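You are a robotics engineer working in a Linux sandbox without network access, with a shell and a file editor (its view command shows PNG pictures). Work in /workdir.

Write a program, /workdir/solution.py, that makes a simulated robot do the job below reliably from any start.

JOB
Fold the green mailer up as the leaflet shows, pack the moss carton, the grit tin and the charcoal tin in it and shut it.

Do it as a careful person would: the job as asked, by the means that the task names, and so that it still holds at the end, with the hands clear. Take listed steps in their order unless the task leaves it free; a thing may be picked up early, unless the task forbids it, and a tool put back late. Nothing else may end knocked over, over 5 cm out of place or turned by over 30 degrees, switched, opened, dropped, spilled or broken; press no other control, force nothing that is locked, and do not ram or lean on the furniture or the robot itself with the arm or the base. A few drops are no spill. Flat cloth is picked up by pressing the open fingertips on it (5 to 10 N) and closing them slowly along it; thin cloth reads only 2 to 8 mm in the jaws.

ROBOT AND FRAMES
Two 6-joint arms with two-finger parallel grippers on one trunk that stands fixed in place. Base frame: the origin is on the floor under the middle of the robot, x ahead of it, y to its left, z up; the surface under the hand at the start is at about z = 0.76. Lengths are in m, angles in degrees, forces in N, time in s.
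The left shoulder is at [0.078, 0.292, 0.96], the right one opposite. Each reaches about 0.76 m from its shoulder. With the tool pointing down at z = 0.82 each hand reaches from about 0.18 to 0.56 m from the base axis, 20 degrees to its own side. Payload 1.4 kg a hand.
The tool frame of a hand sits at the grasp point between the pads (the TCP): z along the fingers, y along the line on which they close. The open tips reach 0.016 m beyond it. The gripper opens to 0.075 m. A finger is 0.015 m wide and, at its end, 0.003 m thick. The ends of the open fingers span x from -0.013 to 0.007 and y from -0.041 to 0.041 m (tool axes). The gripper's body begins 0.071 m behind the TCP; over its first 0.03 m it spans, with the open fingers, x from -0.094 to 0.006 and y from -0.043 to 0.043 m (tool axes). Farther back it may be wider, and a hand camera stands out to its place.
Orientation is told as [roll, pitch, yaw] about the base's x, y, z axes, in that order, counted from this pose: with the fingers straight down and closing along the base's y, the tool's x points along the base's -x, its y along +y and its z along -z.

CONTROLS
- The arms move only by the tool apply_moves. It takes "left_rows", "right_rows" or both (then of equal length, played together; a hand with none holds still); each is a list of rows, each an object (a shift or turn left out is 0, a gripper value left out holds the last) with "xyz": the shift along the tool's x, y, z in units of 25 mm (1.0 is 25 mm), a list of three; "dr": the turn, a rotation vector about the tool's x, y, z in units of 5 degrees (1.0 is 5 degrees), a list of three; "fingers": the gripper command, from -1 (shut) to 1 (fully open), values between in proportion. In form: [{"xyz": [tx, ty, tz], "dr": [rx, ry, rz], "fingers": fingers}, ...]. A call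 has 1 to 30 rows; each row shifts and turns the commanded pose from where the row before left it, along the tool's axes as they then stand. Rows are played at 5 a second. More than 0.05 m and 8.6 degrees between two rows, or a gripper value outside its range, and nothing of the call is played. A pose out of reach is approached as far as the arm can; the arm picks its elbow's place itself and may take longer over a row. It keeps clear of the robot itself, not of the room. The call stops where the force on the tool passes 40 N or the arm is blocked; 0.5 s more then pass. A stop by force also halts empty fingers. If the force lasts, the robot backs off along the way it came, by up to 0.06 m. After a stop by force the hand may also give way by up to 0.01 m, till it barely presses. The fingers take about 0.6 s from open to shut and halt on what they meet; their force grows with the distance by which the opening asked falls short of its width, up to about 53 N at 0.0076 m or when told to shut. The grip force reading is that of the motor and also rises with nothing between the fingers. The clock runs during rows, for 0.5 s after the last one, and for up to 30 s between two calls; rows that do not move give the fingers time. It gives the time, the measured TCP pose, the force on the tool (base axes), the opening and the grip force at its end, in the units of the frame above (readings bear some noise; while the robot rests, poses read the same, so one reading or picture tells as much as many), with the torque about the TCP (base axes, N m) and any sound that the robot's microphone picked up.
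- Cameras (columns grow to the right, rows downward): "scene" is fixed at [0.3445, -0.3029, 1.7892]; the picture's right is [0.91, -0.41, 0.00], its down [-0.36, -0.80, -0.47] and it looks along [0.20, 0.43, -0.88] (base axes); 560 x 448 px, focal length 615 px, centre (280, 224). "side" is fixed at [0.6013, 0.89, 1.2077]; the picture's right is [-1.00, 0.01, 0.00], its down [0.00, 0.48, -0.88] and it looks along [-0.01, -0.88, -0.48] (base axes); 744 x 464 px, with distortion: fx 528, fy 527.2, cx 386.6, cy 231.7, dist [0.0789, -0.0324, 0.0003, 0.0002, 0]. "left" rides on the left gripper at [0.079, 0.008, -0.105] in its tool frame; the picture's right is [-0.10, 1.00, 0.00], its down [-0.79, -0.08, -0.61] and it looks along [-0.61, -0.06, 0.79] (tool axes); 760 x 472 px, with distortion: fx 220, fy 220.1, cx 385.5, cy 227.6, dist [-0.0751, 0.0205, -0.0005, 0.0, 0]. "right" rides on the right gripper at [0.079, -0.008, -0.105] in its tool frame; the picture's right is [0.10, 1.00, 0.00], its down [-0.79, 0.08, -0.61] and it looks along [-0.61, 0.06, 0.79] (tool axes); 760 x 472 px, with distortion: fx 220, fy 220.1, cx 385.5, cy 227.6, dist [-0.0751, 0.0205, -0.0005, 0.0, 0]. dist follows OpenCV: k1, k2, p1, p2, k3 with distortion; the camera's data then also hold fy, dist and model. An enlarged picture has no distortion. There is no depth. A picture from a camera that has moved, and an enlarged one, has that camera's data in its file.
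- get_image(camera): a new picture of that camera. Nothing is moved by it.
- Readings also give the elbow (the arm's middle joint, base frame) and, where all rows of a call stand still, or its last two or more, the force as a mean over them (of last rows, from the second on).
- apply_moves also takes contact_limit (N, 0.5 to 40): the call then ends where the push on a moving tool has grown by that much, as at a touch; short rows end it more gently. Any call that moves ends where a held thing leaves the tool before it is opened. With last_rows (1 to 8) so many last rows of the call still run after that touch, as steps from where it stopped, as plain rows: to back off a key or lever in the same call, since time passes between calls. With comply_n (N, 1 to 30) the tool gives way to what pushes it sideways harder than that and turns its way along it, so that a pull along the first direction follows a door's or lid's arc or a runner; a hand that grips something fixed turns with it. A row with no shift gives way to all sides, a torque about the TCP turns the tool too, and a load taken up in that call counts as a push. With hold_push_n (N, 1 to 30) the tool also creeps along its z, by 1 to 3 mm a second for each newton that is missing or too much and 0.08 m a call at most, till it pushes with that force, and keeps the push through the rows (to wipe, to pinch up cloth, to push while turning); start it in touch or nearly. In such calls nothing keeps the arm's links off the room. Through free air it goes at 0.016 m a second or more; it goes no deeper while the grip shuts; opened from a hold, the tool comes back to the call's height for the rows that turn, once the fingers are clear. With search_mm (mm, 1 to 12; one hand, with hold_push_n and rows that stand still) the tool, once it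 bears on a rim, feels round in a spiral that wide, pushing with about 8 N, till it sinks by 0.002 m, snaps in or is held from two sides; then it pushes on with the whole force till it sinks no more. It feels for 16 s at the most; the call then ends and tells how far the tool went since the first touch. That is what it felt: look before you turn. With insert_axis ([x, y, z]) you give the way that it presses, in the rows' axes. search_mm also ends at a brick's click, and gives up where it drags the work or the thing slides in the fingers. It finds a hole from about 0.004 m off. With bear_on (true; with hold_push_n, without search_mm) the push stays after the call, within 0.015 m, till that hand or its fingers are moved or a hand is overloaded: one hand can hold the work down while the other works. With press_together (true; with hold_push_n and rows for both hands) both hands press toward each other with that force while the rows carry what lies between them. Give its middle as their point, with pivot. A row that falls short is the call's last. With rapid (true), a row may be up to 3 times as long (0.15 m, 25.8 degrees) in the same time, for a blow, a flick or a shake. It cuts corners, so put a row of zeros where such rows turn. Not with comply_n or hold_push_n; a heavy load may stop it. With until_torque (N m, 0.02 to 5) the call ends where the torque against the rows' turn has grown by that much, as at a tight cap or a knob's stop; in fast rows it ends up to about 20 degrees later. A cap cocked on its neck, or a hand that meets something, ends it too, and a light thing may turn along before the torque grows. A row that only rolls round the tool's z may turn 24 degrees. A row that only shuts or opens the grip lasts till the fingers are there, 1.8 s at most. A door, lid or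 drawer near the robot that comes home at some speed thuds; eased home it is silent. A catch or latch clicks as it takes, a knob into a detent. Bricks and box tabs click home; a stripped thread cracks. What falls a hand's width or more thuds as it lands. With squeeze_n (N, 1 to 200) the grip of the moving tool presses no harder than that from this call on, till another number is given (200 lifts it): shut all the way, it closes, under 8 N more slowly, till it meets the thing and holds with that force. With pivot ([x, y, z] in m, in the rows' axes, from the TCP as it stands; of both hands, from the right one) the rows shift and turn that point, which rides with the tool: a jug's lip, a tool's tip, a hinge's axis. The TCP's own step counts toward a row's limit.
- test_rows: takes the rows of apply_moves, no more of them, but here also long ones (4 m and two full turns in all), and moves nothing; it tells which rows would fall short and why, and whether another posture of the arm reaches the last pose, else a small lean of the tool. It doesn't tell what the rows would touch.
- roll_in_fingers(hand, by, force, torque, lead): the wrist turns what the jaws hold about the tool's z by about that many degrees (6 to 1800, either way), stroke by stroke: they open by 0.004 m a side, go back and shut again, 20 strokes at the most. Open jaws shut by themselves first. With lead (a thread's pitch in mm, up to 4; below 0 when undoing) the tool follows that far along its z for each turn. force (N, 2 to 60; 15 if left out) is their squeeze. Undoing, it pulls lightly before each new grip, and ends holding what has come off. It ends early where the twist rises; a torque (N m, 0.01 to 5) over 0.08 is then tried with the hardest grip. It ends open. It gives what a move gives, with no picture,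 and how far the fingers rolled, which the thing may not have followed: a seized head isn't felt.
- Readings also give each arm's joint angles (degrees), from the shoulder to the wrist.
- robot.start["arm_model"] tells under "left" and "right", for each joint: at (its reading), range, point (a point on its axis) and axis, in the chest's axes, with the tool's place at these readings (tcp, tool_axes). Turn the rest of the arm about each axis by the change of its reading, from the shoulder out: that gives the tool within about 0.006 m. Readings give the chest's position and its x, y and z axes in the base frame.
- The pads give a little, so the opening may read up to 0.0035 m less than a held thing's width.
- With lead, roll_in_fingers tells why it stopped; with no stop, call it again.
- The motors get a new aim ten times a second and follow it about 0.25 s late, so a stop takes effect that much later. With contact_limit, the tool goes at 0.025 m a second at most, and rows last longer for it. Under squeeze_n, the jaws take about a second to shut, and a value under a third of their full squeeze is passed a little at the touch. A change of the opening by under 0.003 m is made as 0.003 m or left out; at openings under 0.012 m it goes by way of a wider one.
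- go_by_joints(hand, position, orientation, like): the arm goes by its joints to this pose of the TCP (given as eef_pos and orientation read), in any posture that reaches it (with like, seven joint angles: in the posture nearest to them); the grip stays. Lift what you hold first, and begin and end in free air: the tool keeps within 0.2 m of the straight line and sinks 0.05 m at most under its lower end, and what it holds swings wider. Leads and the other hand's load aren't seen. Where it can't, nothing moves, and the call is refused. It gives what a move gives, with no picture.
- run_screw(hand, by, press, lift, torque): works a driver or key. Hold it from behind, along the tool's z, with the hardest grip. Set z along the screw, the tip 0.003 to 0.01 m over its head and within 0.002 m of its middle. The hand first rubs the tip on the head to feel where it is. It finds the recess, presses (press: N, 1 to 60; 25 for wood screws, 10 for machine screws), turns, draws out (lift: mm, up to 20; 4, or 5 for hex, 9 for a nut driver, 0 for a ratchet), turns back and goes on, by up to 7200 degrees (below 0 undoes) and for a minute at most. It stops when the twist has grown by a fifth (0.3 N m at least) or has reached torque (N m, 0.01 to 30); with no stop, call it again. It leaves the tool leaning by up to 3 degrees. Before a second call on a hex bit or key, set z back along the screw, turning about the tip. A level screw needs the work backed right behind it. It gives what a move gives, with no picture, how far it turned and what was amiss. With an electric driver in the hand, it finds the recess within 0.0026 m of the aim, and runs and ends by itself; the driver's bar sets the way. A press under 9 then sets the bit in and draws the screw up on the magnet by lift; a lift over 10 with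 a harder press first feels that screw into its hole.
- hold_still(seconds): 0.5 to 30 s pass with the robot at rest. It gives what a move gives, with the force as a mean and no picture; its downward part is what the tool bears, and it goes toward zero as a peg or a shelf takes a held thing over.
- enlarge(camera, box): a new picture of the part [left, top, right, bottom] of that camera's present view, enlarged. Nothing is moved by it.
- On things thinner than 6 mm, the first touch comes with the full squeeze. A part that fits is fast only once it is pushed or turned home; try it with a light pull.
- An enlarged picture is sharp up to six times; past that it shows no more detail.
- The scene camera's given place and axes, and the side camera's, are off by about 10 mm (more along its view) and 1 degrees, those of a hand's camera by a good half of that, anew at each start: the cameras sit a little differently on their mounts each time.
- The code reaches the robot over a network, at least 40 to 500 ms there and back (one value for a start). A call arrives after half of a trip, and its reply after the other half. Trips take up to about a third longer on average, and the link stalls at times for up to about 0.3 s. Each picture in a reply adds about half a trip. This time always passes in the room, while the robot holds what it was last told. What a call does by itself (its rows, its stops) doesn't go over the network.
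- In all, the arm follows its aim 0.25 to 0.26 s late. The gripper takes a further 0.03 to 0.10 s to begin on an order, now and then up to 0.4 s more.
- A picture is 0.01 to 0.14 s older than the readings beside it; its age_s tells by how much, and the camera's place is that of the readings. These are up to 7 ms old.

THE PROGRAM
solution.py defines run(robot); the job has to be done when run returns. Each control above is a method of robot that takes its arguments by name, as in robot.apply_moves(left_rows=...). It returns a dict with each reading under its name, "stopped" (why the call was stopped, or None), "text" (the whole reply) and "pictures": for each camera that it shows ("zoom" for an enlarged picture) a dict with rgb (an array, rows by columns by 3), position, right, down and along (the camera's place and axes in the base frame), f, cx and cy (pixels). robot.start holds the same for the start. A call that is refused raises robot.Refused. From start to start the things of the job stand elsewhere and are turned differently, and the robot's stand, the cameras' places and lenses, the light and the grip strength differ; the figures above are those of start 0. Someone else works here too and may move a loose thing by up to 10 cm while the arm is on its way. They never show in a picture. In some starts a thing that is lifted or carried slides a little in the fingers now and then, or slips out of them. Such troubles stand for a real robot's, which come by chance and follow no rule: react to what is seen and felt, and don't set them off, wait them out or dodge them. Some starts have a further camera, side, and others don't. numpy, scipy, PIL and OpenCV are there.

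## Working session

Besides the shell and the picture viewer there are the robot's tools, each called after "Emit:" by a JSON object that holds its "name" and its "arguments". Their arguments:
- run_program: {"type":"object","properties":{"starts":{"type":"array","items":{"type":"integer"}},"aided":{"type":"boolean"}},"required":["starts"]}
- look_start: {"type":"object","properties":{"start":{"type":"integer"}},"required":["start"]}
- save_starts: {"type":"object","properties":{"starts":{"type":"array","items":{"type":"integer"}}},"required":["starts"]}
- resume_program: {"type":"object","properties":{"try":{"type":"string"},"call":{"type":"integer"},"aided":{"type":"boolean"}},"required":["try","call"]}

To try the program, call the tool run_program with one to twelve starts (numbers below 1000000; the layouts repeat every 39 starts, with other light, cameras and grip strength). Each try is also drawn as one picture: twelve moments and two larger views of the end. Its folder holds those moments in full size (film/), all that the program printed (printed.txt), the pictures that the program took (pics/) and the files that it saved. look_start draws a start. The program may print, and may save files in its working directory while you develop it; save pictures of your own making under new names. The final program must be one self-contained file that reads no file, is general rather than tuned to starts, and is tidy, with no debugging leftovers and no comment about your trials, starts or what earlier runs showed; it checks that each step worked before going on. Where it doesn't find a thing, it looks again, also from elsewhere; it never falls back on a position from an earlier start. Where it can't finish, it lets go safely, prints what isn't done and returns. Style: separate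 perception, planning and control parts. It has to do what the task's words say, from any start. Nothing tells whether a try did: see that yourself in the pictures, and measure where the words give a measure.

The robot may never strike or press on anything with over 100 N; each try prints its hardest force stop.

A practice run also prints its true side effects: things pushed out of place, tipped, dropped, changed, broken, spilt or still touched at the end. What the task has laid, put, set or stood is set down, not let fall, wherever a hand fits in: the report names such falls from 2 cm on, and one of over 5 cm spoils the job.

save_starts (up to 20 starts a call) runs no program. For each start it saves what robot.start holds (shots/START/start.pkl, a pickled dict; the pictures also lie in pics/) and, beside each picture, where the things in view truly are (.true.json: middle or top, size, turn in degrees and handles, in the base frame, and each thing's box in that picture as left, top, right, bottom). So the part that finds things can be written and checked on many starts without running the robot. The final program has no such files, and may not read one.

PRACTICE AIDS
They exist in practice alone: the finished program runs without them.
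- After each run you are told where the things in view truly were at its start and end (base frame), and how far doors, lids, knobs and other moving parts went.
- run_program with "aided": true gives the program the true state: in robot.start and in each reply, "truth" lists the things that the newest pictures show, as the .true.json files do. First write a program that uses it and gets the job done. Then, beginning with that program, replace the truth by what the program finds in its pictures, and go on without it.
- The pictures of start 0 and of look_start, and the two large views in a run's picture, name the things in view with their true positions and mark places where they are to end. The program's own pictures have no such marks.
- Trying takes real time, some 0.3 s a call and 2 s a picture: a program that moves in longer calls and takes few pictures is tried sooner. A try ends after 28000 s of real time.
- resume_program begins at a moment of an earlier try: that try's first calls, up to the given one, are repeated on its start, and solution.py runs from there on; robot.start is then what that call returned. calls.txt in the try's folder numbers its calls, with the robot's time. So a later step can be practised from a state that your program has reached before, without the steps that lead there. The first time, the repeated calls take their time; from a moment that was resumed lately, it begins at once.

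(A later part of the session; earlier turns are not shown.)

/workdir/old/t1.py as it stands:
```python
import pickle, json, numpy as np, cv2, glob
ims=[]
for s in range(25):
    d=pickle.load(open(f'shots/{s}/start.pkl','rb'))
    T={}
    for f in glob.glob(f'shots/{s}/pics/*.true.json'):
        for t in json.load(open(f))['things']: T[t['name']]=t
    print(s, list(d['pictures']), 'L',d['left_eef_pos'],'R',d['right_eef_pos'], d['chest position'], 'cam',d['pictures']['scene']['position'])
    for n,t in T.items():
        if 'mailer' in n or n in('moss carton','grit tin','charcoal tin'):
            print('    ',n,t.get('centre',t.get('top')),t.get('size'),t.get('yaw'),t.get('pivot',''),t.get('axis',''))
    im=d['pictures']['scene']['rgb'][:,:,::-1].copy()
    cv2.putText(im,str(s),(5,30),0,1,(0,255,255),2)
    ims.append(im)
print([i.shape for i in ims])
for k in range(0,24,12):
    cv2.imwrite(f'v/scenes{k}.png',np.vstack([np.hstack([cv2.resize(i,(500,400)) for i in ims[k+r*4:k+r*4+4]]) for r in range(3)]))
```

```bash
cd /workdir && ls && wc -l src/* && cat src/a_geo.py
```

```text
__pycache__
cal.pkl
dry.py
exp.py
lib.py
log.txt
mk
mont.py
old
per.py
pics
pnp.pkl
pp
pr
runs
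shots
solution.py
src
start0
t1.py
v
  315 src/a_geo.py
  277 src/b_per.py
  592 total
"""Fold the green mailer, pack the three goods in it and shut it.

Parts: geometry and models, perception, planning, control, and the job itself.
Lengths are in metres and angles in degrees. The mailer's own frame has its origin under the
middle of its floor, with u (x) toward the lid, v (y) to the left and z up.
"""
import itertools

import cv2
import numpy as np
from scipy.optimize import least_squares

# ======================================================================================
# Geometry and models
# ======================================================================================

SIDE = {'left': 1, 'right': -1}
OTHER = {'left': 'right', 'right': 'left'}
X, Y, Z = np.eye(3)
TABLE = 0.72


class Trouble(Exception):
    """A step could not be done."""


def mm(*values):
    return np.array(values, float) / 1000


def norm(v):
    return np.linalg.norm(v, axis=-1)


def unit(v):
    v = np.asarray(v, float)
    return v / np.maximum(norm(v), 1e-12)[..., None]


def sind(angle):
    return np.sin(np.radians(angle))


def cosd(angle):
    return np.cos(np.radians(angle))


def turn(axis, angle):
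    """Rotation matrices about one axis, for an angle or an array of angles."""
    cross = np.cross(np.eye(3), unit(axis))
    angle = np.asarray(angle, float)[..., None, None]
    return np.eye(3) + sind(angle) * cross + (1 - cosd(angle)) * (cross @ cross)


def frame(rotation=np.eye(3), place=np.zeros(3)):
    rotation, place = np.asarray(rotation), np.asarray(place)
    pose = np.zeros(np.broadcast_shapes(rotation.shape[:-2], place.shape[:-1]) + (4, 4))
    pose[..., :3, :3], pose[..., :3, 3], pose[..., 3, 3] = rotation, place, 1
    return pose


def rotate(rotation, vector):
    return (rotation[..., :3, :3] @ np.asarray(vector, float)[..., None])[..., 0]


def carry(pose, point):
    return rotate(pose, point) + pose[..., :3, 3]


def inverse(pose):
    back = np.swapaxes(pose[..., :3, :3], -1, -2)
    return frame(back, -rotate(back, pose[..., :3, 3]))


def hinge(point, axis, angle):
    """The motion that turns about a line."""
    rotation = turn(axis, angle)
    return frame(rotation, point - rotate(rotation, point))


def motion(shift_and_turn):
    """A pose from a shift and a rotation vector in degrees."""
    spin = np.asarray(shift_and_turn[3:], float)
    return frame(cv2.Rodrigues(np.radians(spin))[0], shift_and_turn[:3])


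def difference(start, end):
    """The shift and rotation vector that lead from one pose to another, in the first's axes."""
    step = inverse(start) @ end
    return np.r_[step[:3, 3], np.degrees(cv2.Rodrigues(step[:3, :3].copy())[0].ravel())]


def blend(start, end, share):
    return start @ motion(difference(start, end) * share)


def on_table(x, y, yaw):
    return frame(turn(Z, yaw), [x, y, TABLE])


def yaw_of(pose):
    return np.degrees(np.arctan2(pose[1, 0], pose[0, 0]))


def wrap(angle, period=360):
    return (angle + period / 2) % period - period / 2


def beads(start, end, radius, count):
    """A row of spheres (x, y, z, radius) in metres, from millimetres."""
    return np.c_[np.linspace(start, end, count), np.full(count, radius)] / 1000


TIP = mm(0, 0, 16)
WIDE = 0.075
FINGER_BALLS = np.array([
    (-4, 1.5, 14.5, 1.7), (4, 1.5, 14.5, 1.7), (4, 2, 6, 2.3), (-4, 2, 6, 2.3), (-12, 2, 6, 2.3),
    (3, 3, -4, 3.3), (-8, 3, -4, 3.3), (-19, 3, -4, 3.3), (1, 4, -16, 5), (-13, 4, -16, 5),
    (-27, 4, -16, 5), (-1, 6, -30, 7.5), (-19, 6, -30, 7.5), (-37, 6, -30, 7.5), (-3, 10, -45, 10),
    (-20, 10, -45, 10), (-37, 10, -45, 10), (-54, 10, -47, 10), (-4, 12, -59, 11),
    (-24, 12, -59, 11), (-44, 12, -59, 11), (-65, 12, -58, 11), (-85, 12, -61, 10)]) / 1000
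HAND_BALLS = np.vstack([
    *[beads([-82, y, -74], [-7, y, -74], 16, 4) for y in (-27, 0, 27)],
    beads([-44, 0, -140], [-44, 0, -95], 30, 3), beads([-83, 0, -97], [-83, 0, -97], 17, 1),
    beads([-10, 0, -122], [60, 0, -122], 9, 6), beads([85, 0, -121], [85, 0, -121], 21, 1)])
FINGERS = 2 * len(FINGER_BALLS)
GRIPPER = FINGERS + len(HAND_BALLS)


def gripper_balls(opening):
    """Spheres that fill the gripper, in the tool frame; the fingers come first."""
    finger = FINGER_BALLS + [0, opening / 2, 0, 0]
    return np.vstack([finger, finger * [1, -1, 1, 1], HAND_BALLS])


class Arm:
    """Kinematics of one arm, with the errors of its readings once they are measured."""

    LOW = np.array([-148, -88, 2, -88, 2, -118.])
    HIGH = np.array([173, 118, 175, 88, 178, 118.])
    DRAWN_AT = np.array([0, 0, 90, 90, 90, 0.])
    DOWN = np.diag([-1., 1, -1])
    STIFFNESS = np.radians([80, 80, 80, 10, 10, 10])  # N m per degree, seen by the readings
    SAG = np.array([0.06, 0.06, 0.08, 0.3, 0.3, 0.3])  # degrees per N m, not seen by them
    MASSES = ((1, mm(80, 0, 1100), 1.4), (2, mm(200, 0, 1284), 1.0), (3, mm(360, 0, 1250), 0.47),
              (4, mm(325, 0, 1200), 0.4), (5, mm(315, 0, 1120), 0.7))
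    LINK_BALLS = (
        (4, beads([325, 0, 1210], [325, 0, 1190], 32, 2)),
        (3, np.r_[beads([360, 0, 1275], [375, 0, 1240], 32, 2),
                  beads([375, 0, 1210], [400, 0, 1210], 38, 2)]),
        (2, np.r_[beads([325, -12, 1284], [325, 12, 1284], 36, 2),
                  beads([290, 0, 1284], [160, 0, 1284], 36, 4),
                  beads([120, 0, 1280], [80, 0, 1224], 45, 2)]),
        (1, beads([80, 0, 1224], [80, 0, 1066], 42, 4)))

    def __init__(self, hand):
        self.side = side = SIDE[hand]
        self.across = mm(0, 300 * side, 0)
        self.pivots = self.across + mm([60, 0, 919], [80, 0, 960], [80, 0, 1224], [325, 0, 1284],
                                       [325, 0, 1210], [325, 0, 1210])
        self.axes = np.array([-side * Z, Y, Y, Y, side * X, side * Z])
        self.flange = frame(self.DOWN, self.across + mm(281, 0, 1043.7))
        self.offsets = np.zeros(6)
        self.base = np.eye(4)
        self.mount = np.eye(4)

    def links(self, joints):
        poses, pose = [], np.eye(4)
        for i in range(6):
            pose = pose @ hinge(self.pivots[i], self.axes[i], joints[..., i] - self.DRAWN_AT[i])
            poses.append(pose)
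        return np.stack(poses, -3)

    def forward(self, joints):
        return self.links(joints)[..., 5, :, :] @ self.flange

    def solve(self, pose):
        """Joint angles of the ideal arm for tool poses; NaN where they are out of reach."""
        wrist = carry(pose, mm(-44, 0, -166.3)) - self.across - mm(60, 0, 960)
        heading = np.degrees(np.arctan2(wrist[..., 1], wrist[..., 0]))
        rotation = turn(Z, -heading) @ pose[..., :3, :3]
        pitch = np.degrees(np.arctan2(-rotation[..., 0, 2], -rotation[..., 2, 2]))
        roll = np.degrees(np.arcsin(np.clip(rotation[..., 1, 2], -1, 1)))
        rest = turn(X, -roll) @ turn(Y, -pitch) @ rotation @ self.DOWN
        spin = np.degrees(np.arctan2(rest[..., 1, 0], rest[..., 0, 0]))
        out = norm(wrist[..., :2]) - 0.02 + 0.074 * sind(pitch)
        up = wrist[..., 2] + 0.074 * cosd(pitch)
        upper, fore = 0.264, np.hypot(0.245, 0.06)
        cosine = (out ** 2 + up ** 2 - upper ** 2 - fore ** 2) / (2 * upper * fore)
        bend = np.arccos(np.where(abs(cosine) <= 1, cosine, np.nan))
        shoulder = np.degrees(np.arctan2(out, up)
                              - np.arctan2(fore * np.sin(bend), upper + fore * np.cos(bend)))
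        elbow = np.degrees(bend + np.arctan2(0.06, 0.245))
        return np.stack([-self.side * heading, shoulder, elbow, 180 + pitch - shoulder - elbow,
                         90 + self.side * roll, self.side * spin], -1)

    def torques(self, joints, force=np.zeros(3), point=TIP):
        """Joint torques of the arm's weight, and of a force on a point of the tool."""
        links = self.links(joints)
        pivots, axes = carry(links, self.pivots), rotate(links, self.axes)

        def moments(place, load):
            return (np.cross(place[..., None, :] - pivots, load[..., None, :]) * axes).sum(-1)

        weight = sum(moments(carry(links[..., i, :, :], centre + self.across), -9.81 * mass * Z)
                     * (np.arange(6) <= i) for i, centre, mass in self.MASSES)
        return weight, moments(carry(links[..., 5, :, :] @ self.flange, point), np.asarray(force))

    def true_joints(self, read_pose, force=np.zeros(3)):
        joints = self.solve(read_pose)
        return joints + self.offsets + self.SAG * sum(self.torques(joints, force))

    def true_pose(self, read_pose, force=np.zeros(3)):
        return self.base @ self.forward(self.true_joints(read_pose, force))

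    def joints_at(self, pose):
        return self.solve(inverse(self.base) @ pose)

    def motor_aim(self, pose, push=np.zeros(3), point=TIP):
        """The motors' aim that rests the tool at a true pose while it pushes with a force."""
        joints = self.joints_at(pose)
        weight, load = self.torques(joints, push, point)
        return joints - self.offsets - self.SAG * (weight - load) + load / self.STIFFNESS

    def leeway(self, aim):
        """Degrees left to the nearest joint limit or to the stretched elbow."""
        room = np.minimum(aim - self.LOW, self.HIGH - aim).min(-1)
        return np.nan_to_num(np.minimum(room, (aim[..., 2] - 20) / 2), nan=-90)

    def balls(self, joints, opening):
        """Centres and radii of the spheres that fill gripper and arm."""
        links = self.base @ self.links(joints)
        parts = [(links[..., 5, :, :] @ self.flange, gripper_balls(opening))]
        parts += [(links[..., i, :, :], balls + [*self.across, 0]) for i, balls in self.LINK_BALLS]
        centres = [balls[:, :3] @ np.swapaxes(pose[..., :3, :3], -1, -2) + pose[..., None, :3, 3]
                   for pose, balls in parts]
        return np.concatenate(centres, -2), np.concatenate([balls[:, 3] for _, balls in parts])


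CARD = 0.003


class Panel:
    """A flat piece of the mailer: its parent, hinge and outline as they lie in the blank."""

    def __init__(self, parent, point, axis, outline):
        self.parent = parent
        self.point, self.axis = mm(*point, 0), np.array([*axis, 0.])
        self.outline = np.c_[mm(*outline), np.zeros(len(outline))]
        self.normals = np.cross(unit(np.roll(self.outline, -1, 0) - self.outline), Z)
        self.reach = (self.outline * self.normals).sum(1)

    def outside(self, points):
        """How far points, given in the panel's frame, lie beyond its outline."""
        return (points @ self.normals.T - self.reach).max(-1)


def mailer_panels():
    def band(u0, u1, v):
        return [(u0, -v), (u1, -v), (u1, v), (u0, v)]

    def strip(v0, v1, u0, u1):
        return [(-u0, v0), (u0, v0), (u1, v1), (-u1, v1)]

    tuck = [(230.5, 77.5), (268, 77.5), (278, 74.5), (285, 67.5), (288, 58)]
    ear = [(60, 90), (118.8, 90), (117.2, 117), (103.6, 142.5), (63.5, 142.5), (60, 139)]
    wing = [(123.5, 83), (223, 83), (203.5, 137.7), (169, 137.7), (152.5, 126.3), (137.5, 113),
            (127.5, 98)]
    panels = {
        'floor': Panel(None, (0, 0), (1, 0), band(-56.5, 56.5, 93.3)),
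        'front': Panel('floor', (-56.5, 0), (0, 1), band(-120.7, -56.5, 90)),
        'back': Panel('floor', (56.5, 0), (0, -1), band(56.5, 121.5, 90)),
        'lid': Panel('back', (121.5, 0), (0, -1), band(121.5, 230.5, 83)),
        'tuck': Panel('lid', (230.5, 0), (0, -1), [(u, -v) for u, v in tuck] + tuck[::-1])}
    paired = {
        'front ear': ('front', 90, [(-u, v) for u, v in ear[::-1]]),
        'back ear': ('back', 90, ear),
        'outer': ('floor', 93.3, strip(93.3, 158.3, 57.5, 57.5)),
        'top': ('outer', 158.3, strip(158.3, 165.2, 54, 54)),
        'inner': ('top', 165.2, strip(165.2, 227.6, 54, 50.6)),
        'wing': ('lid', 83, wing)}
    for hand, side in SIDE.items():
        for name, (parent, v, outline) in paired.items():
            panels[f'{hand} {name}'] = Panel(
                f'{hand} {parent}' if parent in paired else parent, (0, side * v), (side, 0),
                [(u, side * w) for u, w in outline[::side]])
    return panels


PANELS = mailer_panels()


class Mailer:
    """The mailer's pose and the angles of its creases (0 is flat)."""

    def __init__(self, pose, angles=None):
        self.pose = pose
        self.angles = dict.fromkeys(list(PANELS)[1:], 0.) | (angles or {})
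        self.frames = {'floor': pose @ frame(place=CARD / 2 * Z)}
        for name, angle in self.angles.items():
            panel = PANELS[name]
            self.frames[name] = self.frames[panel.parent] @ hinge(panel.point, panel.axis, angle)

    def folded(self, angles):
        return Mailer(self.pose, self.angles | angles)

    def moved(self, pose):
        return Mailer(pose, self.angles)

    def at(self, u, v, z=0, panel=None):
        """A place in millimetres of the mailer's frame, or of a panel as it lay in the blank."""
        return carry(self.frames[panel] if panel else self.pose, mm(u, v, z))

    def along(self, direction):
        return rotate(self.pose, direction)
```

```bash
cd /workdir && cat src/b_per.py
```

```text
# ======================================================================================
# Perception
# ======================================================================================

def sample(image, pixels):
    """Bilinear samples at a two-dimensional array of pixels."""
    pixels = pixels.astype(np.float32)
    return cv2.remap(image, pixels[..., 0], pixels[..., 1], cv2.INTER_LINEAR,
                     borderMode=cv2.BORDER_REPLICATE)


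class View:
    """A picture with its camera's pose, and the spheres of the arms that may hide things in it."""

    def __init__(self, picture):
        self.rgb = cv2.GaussianBlur(picture['rgb'].astype(np.float32), (0, 0), 0.7)
        self.focal = np.array([picture['f'], picture.get('fy', picture['f'])])
        self.centre = np.array([picture['cx'], picture['cy']]) - 0.5
        self.lens = np.asarray(picture.get('dist', np.zeros(5)), float)
        left, _, right = np.linalg.svd(np.stack([picture[k] for k in ('right', 'down', 'along')], 1))
        self.pose = frame(left @ right, picture['position'])
        self.blockers = np.zeros((0, 3)), np.zeros(0)
        red, green, blue = np.moveaxis(self.rgb, 2, 0)
        self.excess = green - red
        self.greenness = np.log((green + 8) / (red + 8))
        self.light = np.log(self.rgb.max(2) + 60)

    def pixels(self, points, pose=None):
        pose = self.pose if pose is None else pose
        local = (points - pose[:3, 3]) @ pose[:3, :3]
        ray = np.clip(local[..., :2] / np.maximum(local[..., 2:], 1e-3), -4, 4)
        x, y, square = ray[..., :1], ray[..., 1:], (ray ** 2).sum(-1, keepdims=True)
        k1, k2, p1, p2, k3 = self.lens
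        skew = np.concatenate([2 * p1 * x * y + p2 * (square + 2 * x * x),
                               2 * p2 * x * y + p1 * (square + 2 * y * y)], -1)
        bent = ray * (1 + square * (k1 + square * (k2 + square * k3))) + skew
        return bent * self.focal + self.centre

    def framed(self, pixels, border=4):
        size = np.array(self.rgb.shape[1::-1])
        return ((pixels > border) & (pixels < size - 1 - border)).all(-1)

    def sees(self, points, pose=None):
        """Which points lie in the picture with no arm in front of them."""
        pose = self.pose if pose is None else pose
        rays = points - pose[:3, 3]
        centres, radii = self.blockers[0] - pose[:3, 3], self.blockers[1]
        along = unit(rays) @ centres.T
        beside = np.sqrt(np.maximum((centres ** 2).sum(1) - along ** 2, 0))
        hidden = (beside < radii + 0.004) & (along > 0.045) & (along < norm(rays)[..., None])
        return self.framed(self.pixels(points, pose)) & ~hidden.any(-1)

    def from_above(self, xs, ys, height=TABLE):
        """The picture laid on a level plane (rows along x), and where that is in the picture."""
        grid = np.stack([*np.meshgrid(xs, ys, indexing='ij'), np.full((len(xs), len(ys)), height)], -1)
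        pixels = self.pixels(grid)
        return sample(self.rgb, pixels), self.framed(pixels, 1)


def seek_steps(strength, offsets, radius):
    """The offset and strength of the likeliest step on each of several profiles."""
    peaks = (strength >= np.roll(strength, 1, 1)) & (strength >= np.roll(strength, -1, 1))
    peaks[:, [0, -1]] = False
    score = peaks * strength * np.exp(-(offsets / radius) ** 2)
    rows, best = np.arange(len(score)), np.clip(score.argmax(1), 1, len(offsets) - 2)
    before, at, after = (strength[rows, best + k] for k in (-1, 0, 1))
    fine = np.clip((before - after) / (2 * (before - 2 * at + after) - 1e-9), -1, 1)
    return offsets[best] + fine * (offsets[1] - offsets[0]), np.where(score.max(1) > 0, at, 0)


class Profiles:
    """Lines across edges in a picture, running from the inside out."""

    def __init__(self, view, pose, points, tangents, outward, radius):
        self.middle = view.pixels(points, pose)
        along = unit(view.pixels(points + 1e-3 * tangents, pose) - self.middle)
        out = view.pixels(points + 1e-3 * outward, pose) - self.middle
        normal = along[:, ::-1] * [-1, 1]
        self.normal = normal * np.where((normal * out).sum(1) < 0, -1, 1)[:, None]
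        self.offsets = np.arange(-radius - 1, radius + 1.1, 0.5)
        self.radius = radius

    def read(self, image, shift):
        steps = (self.offsets + shift)[None, :, None]
        return sample(image, self.middle[:, None] + self.normal[:, None] * steps)

    def fall(self, image):
        return self.read(image, -1) - self.read(image, 1)

    def best(self, strength):
        """Pixels of the likeliest steps, and their strength."""
        offset, height = seek_steps(strength, self.offsets, self.radius)
        return self.middle + self.normal * offset[:, None], height


def align(match, spread, radii, start=None):
    """Fit parameters with Gaussian priors to edges that are sought ever closer to the model.

    match(x, radius) finds the edges and returns a function that gives the model's distances
    from them in pixels. Returns the parameters, their information matrix and the distances.
    """
    spread = np.asarray(spread, float)
    x = np.zeros(len(spread)) if start is None else start
    for radius in radii:
        distances = match(x, radius)
        misses = distances(x)
        slopes = np.stack([distances(x + step) - misses for step in np.diag(spread * 1e-3)], 1) * 1e3
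        scale, change = max(0.8, radius / 5), np.zeros(len(x))
        for _ in range(8):
            weights = 1 / (1 + ((misses + slopes @ change) / scale) ** 2) / (2 * scale) ** 2
            information = slopes.T @ (slopes * weights[:, None]) + np.eye(len(x))
            change = -np.linalg.solve(information, slopes.T @ (weights * misses) + x / spread)
        x = x + change * spread
    return x, information / np.outer(spread, spread), distances(x)


class Edges:
    """Points along the outlines of the mailer's panels, as they lie in the blank."""

    def __init__(self, spacing=0.006):
        rows = []
        for index, (name, panel) in enumerate(PANELS.items()):
            for start, end, normal in zip(panel.outline, np.roll(panel.outline, -1, 0), panel.normals):
                count = max(1, round(norm(end - start) / spacing))
                for share in (np.arange(count) + 0.5) / count:
                    point = start + (end - start) * share
                    notch = name == 'front' and abs(point[1]) < 0.014 and point[0] < -0.1
                    tab = abs(point[1]) > 0.225 and 0.015 < abs(point[0]) < 0.044
                    joined = any(other.outside(point + 0.0006 * normal) < 0 for other in PANELS.values())
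                    if not (notch or tab):
                        rows.append((index, joined, *point, *normal))
        for u, side, (v, way) in itertools.product((-36, -29.5, -23, 23, 29.5, 36), (1, -1),
                                                   ((84.3, 1), (88.9, -1))):
            rows.append((0, False, *mm(u, side * v, 0), 0, side * way, 0))
        rows = np.array(rows, float)
        self.panel, self.cut = rows[:, 0].astype(int), rows[:, 1] == 0
        self.points, self.normals = rows[:, 2:5], rows[:, 5:]

    def placed(self, mailer, eye):
        """Places, tangents and outward normals on the faces that are turned to the eye."""
        frames = np.array(list(mailer.frames.values()))[self.panel]
        points, faces = carry(frames, self.points), frames[:, :3, 2]
        normals = rotate(frames, self.normals)
        lift = np.sign(((eye - points) * faces).sum(1))[:, None] * faces * CARD / 2
        return points + lift, np.cross(faces, normals), normals


EDGES = Edges()


def card_border(view, profiles):
    """Where green card gives way to something else."""
    inside, beyond = profiles.read(view.greenness, -2.5), profiles.read(view.greenness, 1)
    fits = (inside > 0.2) & (beyond < 0.25)
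    if profiles.radius > 6:
        fits &= profiles.read(view.greenness, 5) < 0.15
    pixels, strength = profiles.best(profiles.fall(view.excess) * fits)
    return pixels, (strength > 8) & view.framed(pixels)


def camera_from_blank(view, blank, spread, radii=(36, 24, 14, 8, 5, 3, 3)):
    """The camera's pose that a picture of the flat blank gives, its information and the fit."""
    points, tangents, normals = (a[EDGES.cut] for a in EDGES.placed(blank, view.pose[:3, 3]))

    def match(x, radius):
        pose = view.pose @ motion(x)
        profiles = Profiles(view, pose, points, tangents, normals, radius)
        pixels, found = card_border(view, profiles)
        found &= view.sees(points, pose)
        return lambda y: ((view.pixels(points[found], view.pose @ motion(y)) - pixels[found])
                          * profiles.normal[found]).sum(1)

    x, information, misses = align(match, spread, radii)
    pose = view.pose @ motion(x)
    return pose, information, (abs(misses) < 1.2).sum() / max(60, view.sees(points, pose).sum())


def green_from_above(view, xs, ys):
    """A map of the table: 1 where it is green, -1 where it is wood, 0 where that is not seen."""
    rgb, framed = view.from_above(xs, ys)
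    greenness = np.log((rgb[..., 1] + 8) / (rgb[..., 0] + 8))
    green = (greenness > 0.22) & (rgb[..., 1] > rgb[..., 2])
    return (framed * (1.0 * green - (greenness < -0.15))).astype(np.float32)


def find_blank(views):
    """The flat blank's rough pose by its outline, and the share of it that is seen as green."""
    cell, half = 0.005, 62
    xs, ys = np.arange(-0.15, 1.0, cell), np.arange(-0.55, 0.8, cell)
    table = np.clip(sum(green_from_above(view, xs, ys) for view in views), -1, 1)
    best = (-np.inf, None)
    for yaw in range(-180, 180, 3):
        shape = np.zeros((2 * half + 1,) * 2, np.uint8)
        for panel in PANELS.values():
            corners = rotate(turn(Z, yaw), panel.outline)[:, 1::-1] / cell + half
            cv2.fillConvexPoly(shape, np.round(corners * 16).astype(np.int32), 1, shift=4)
        template = 2.0 * shape - cv2.dilate(shape, np.ones((7, 7), np.uint8))
        scores = cv2.matchTemplate(table, template.astype(np.float32), cv2.TM_CCORR)
        i, j = np.unravel_index(scores.argmax(), scores.shape)
        best = max(best, (scores[i, j] / shape.sum(), (xs[i + half], ys[j + half], yaw)))
    return Mailer(on_table(*best[1])), best[0]


def finger_edges(opening):
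    """Points, tangents and outward normals along the fingers' outline as the hand camera sees it."""
    corners = mm([8.8, 18.45, -45], [8.3, 6.4, -15.5], [7.8, 1.8, 12.1], [5.7, 0, 14.4],
                 [-6, 0, 14.4], [-29.2, 0, -17])
    rows = []
    for side in (1, -1):
        line = (corners + [0, opening / 2, 0]) * [1, side, 1]
        for i, (count, out) in enumerate(((12, side * Y), (10, side * Y), (2, Z + X), (4, -side * Y),
                                          (8, -side * Y))):
            rows += [(*(line[i] + (line[i + 1] - line[i]) * k / (count + 1)),
                      *unit(line[i + 1] - line[i]), *out) for k in range(1, count + 1)]
    return np.split(np.array(rows), 3, 1)


MOUNT_SPREAD = np.r_[[0.006] * 3, [0.7] * 3]


def mount_from_fingers(views, seat):
    """The hand camera's shift from its nominal seat, by the open fingers in its pictures."""
    points, tangents, normals = finger_edges(WIDE)

    def match(x, radius):
        found = []
        for view in views:
            profiles = Profiles(view, seat @ motion(x), points, tangents, normals, radius)
            dark = profiles.read(view.light, -2) < np.log(60 + 85)
            pixels, strength = profiles.best(-profiles.fall(view.light) * dark)
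            found.append((pixels, profiles.normal * (strength > 0.1)[:, None]))
        return lambda y: np.concatenate([
            ((views[0].pixels(points, seat @ motion(y)) - pixels) * normal).sum(1)
            for pixels, normal in found])

    x, information, _ = align(match, MOUNT_SPREAD, (20, 14, 9, 6, 4, 3, 2))
    return x, information / len(views)


def whitener(information, repeatability):
    return np.linalg.cholesky(np.linalg.inv(np.linalg.inv(information) + np.diag(repeatability) ** 2)).T


def calibrate(arms, sightings, mounts, seats, blank):
    """Set the arms' joint offsets, base and camera mount, and return the blank's pose.

    A sighting is (hand, tool pose as read, camera pose as seen against the blank, information).
    """
    spread = np.r_[[2.5] * 6, [0.007] * 3, [0.4] * 3, MOUNT_SPREAD]
    spread = np.r_[spread, spread, 0.05, 0.05, 10]
    weights = [whitener(s[3], [0.0007] * 3 + [0.15] * 3) for s in sightings]
    mount_weights = {h: whitener(m[1], [0.0005] * 3 + [0.1] * 3) for h, m in mounts.items()}

    def adopt(x):
        for hand, part in zip(arms, x[:36].reshape(2, 18)):
            foot = frame(place=arms[hand].pivots[0])
            arms[hand].offsets = part[:6]
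            arms[hand].base = foot @ motion(part[6:12]) @ inverse(foot)
            arms[hand].mount = seats[hand] @ motion(part[12:])
        return blank.pose @ frame(turn(Z, x[38]), [x[36], x[37], 0])

    def misses(scaled):
        x = scaled * spread
        shift = adopt(x) @ inverse(blank.pose)
        rows = [scaled]
        for hand, part in zip(arms, x[:36].reshape(2, 18)):
            rows.append(mount_weights[hand] @ (part[12:] - mounts[hand][0]))
            mine = [i for i, sighting in enumerate(sightings) if sighting[0] == hand]
            cameras = arms[hand].true_pose(np.array([sightings[i][1] for i in mine])) @ arms[hand].mount
            rows += [weights[i] @ difference(shift @ sightings[i][2], camera)
                     for i, camera in zip(mine, cameras)]
        return np.concatenate(rows)

    fit = least_squares(misses, np.zeros(len(spread)), loss='soft_l1', f_scale=2, max_nfev=25)
    return Mailer(adopt(fit.x * spread)), np.sqrt(np.mean(fit.fun ** 2))
```

```bash
cd /workdir && cat exp.py && cat mk pr pp && cat t1.py
```

```text
def run(robot):
    import pickle
    d=Dev(robot); B=d.box(); rng=np.random.default_rng(1)
    park={'left':tool([.30,.36,.99],[0,0,-1],[-1,0,0]),'right':tool([.33,-.33,.99],[0,0,-1],[-1,0,0])}
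    out=[]
    def snap(h,kind,r=None):
        r=r or robot.get_image(camera=h)
        out.append(dict(h=h,kind=kind,r={k:v for k,v in d.r.items() if k not in('pictures','truth')},pic=list(r['pictures'].values())[0]))
    d.play(left=[park['left']],right=[park['right']],rest=2)
    snap('scene','scene')
    for h in SIDE:
        for f in (1,0,-1):
            d.play(**{'fl' if h=='left' else 'fr':f},rest=5); snap(h,'fingers'); snap(h,'fzoom',robot.enlarge(camera=h,box=[260,170,510,325]))
        n=0
        while n<16:
            p=xf(B,[rng.uniform(-.1,.15),rng.uniform(-.12,.12),rng.uniform(.03,.15)])
            z=np.array([rng.uniform(-.3,.7),-SIDE[h]*rng.uniform(-.2,1.1),-1]); x=rot('z',rng.uniform(-100,100))@[-1,0,0]
            T=tool(p,z,x); ok=True
            for W in interp(d.cmd[h],T):
                q=ik(h,W)
                if q is None or margin(q)<6: ok=False;break
                b=balls(h,q,.075); o='left' if h=='right' else 'right'
                if beam_gap(b)<.03 or gap(b,balls(o,ik(o,d.cmd[o]),.075))<.04 or (b[:,2]-b[:,3]).min()<.745 or (b[:-6,1]+b[:-6,3]).max()>.45 or (b[:,0]+b[:,3]).max()>.68: ok=False;break
            if not ok: continue
            n+=1; d.play(**{h:[T]},rest=3); snap(h,'view')
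        d.play(**{h:[park[h]]},rest=2)
    pickle.dump((d.truth,out),open('cal.pkl','wb'))
#!/bin/bash
cat lib.py ${1:-exp.py} > solution.py; python3 -m py_compile solution.py
#!/bin/bash
d=$(ls -d runs/* | tail -1); echo $d; cat $(find $d -name log.txt) $d/printed.txt
#!/bin/bash
./pr | cut -c1-150 | grep -v "stops so far" | sed -e 's/tip.*deg//' | paste -sd' ' | sed -e 's/\(pt \[[^]]*\]\)/\1\n/g' | tr -s ' '; d=$(ls -d runs/* | tail -1); python3 mont.py v/a.png ${1:-6} ${2:-280} $d/pics/*zoom.png
exec(open('src/a_geo.py').read()+open('src/b_per.py').read())
import pickle,time
np.set_printoptions(suppress=True,linewidth=200)
def rd(r,h):
    a=r[h+'_orientation']; return frame(turn(Z,a[2])@turn(Y,a[1])@turn(X,a[0])@Arm.DOWN,r[h+'_eef_pos'])
for st in (9,22,4):
    tr,out=pickle.load(open(f'runs/017_start{st}/cal.pkl','rb')); m=tr['green mailer']
    t=time.time(); blank,sc=find_blank([View(out[0]['pic'])]); print(st,m['centre'],m['yaw']+90,blank.pose[:2,3],yaw_of(blank.pose),sc,time.time()-t)
    arms={h:Arm(h) for h in SIDE}; S=[];seats={};mounts={}
    for h in SIDE:
        for o in [o for o in out if o['h']==h and o['kind']=='view']:
            v=View(o['pic']); T=rd(o['r'],h); seats[h]=inverse(T)@v.pose; v.blockers=arms[h].balls(arms[h].solve(T),0)
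            p,I,q=camera_from_blank(v,blank,[.02]*3+[3]*3); S.append((h,T,p,I,q))
        mounts[h]=mount_from_fingers([View(o['pic']) for o in out if o['h']==h and o['kind']=='fingers'][:1],seats[h]); print(np.round(mounts[h][0]*[1e3,1e3,1e3,1,1,1],1))
    print(np.round([s[4] for s in S],2),time.time()-t)
    for n in (16,5):
        b,rms=calibrate(arms,S[:n]+S[16:16+n],mounts,seats,blank); sh=b.pose@inverse(blank.pose)
        E=np.array([carry(sh@s[2]@inverse(arms[s[0]].mount),TIP)-carry(arms[s[0]].true_pose(s[1]),TIP) for s in S])*1000
        print(n,'rms %.2f'%rms,np.round(b.pose[:2,3],4),round(yaw_of(b.pose),1),'tip err',np.round(np.sqrt((E**2).mean(0)),2),np.round(abs(E).max(0),1),'%.1f'%(time.time()-t))
        for h in SIDE: print('   ',np.round(arms[h].offsets,1),np.round(difference(seats[h],arms[h].mount)*[1e3,1e3,1e3,1,1,1],1))
```

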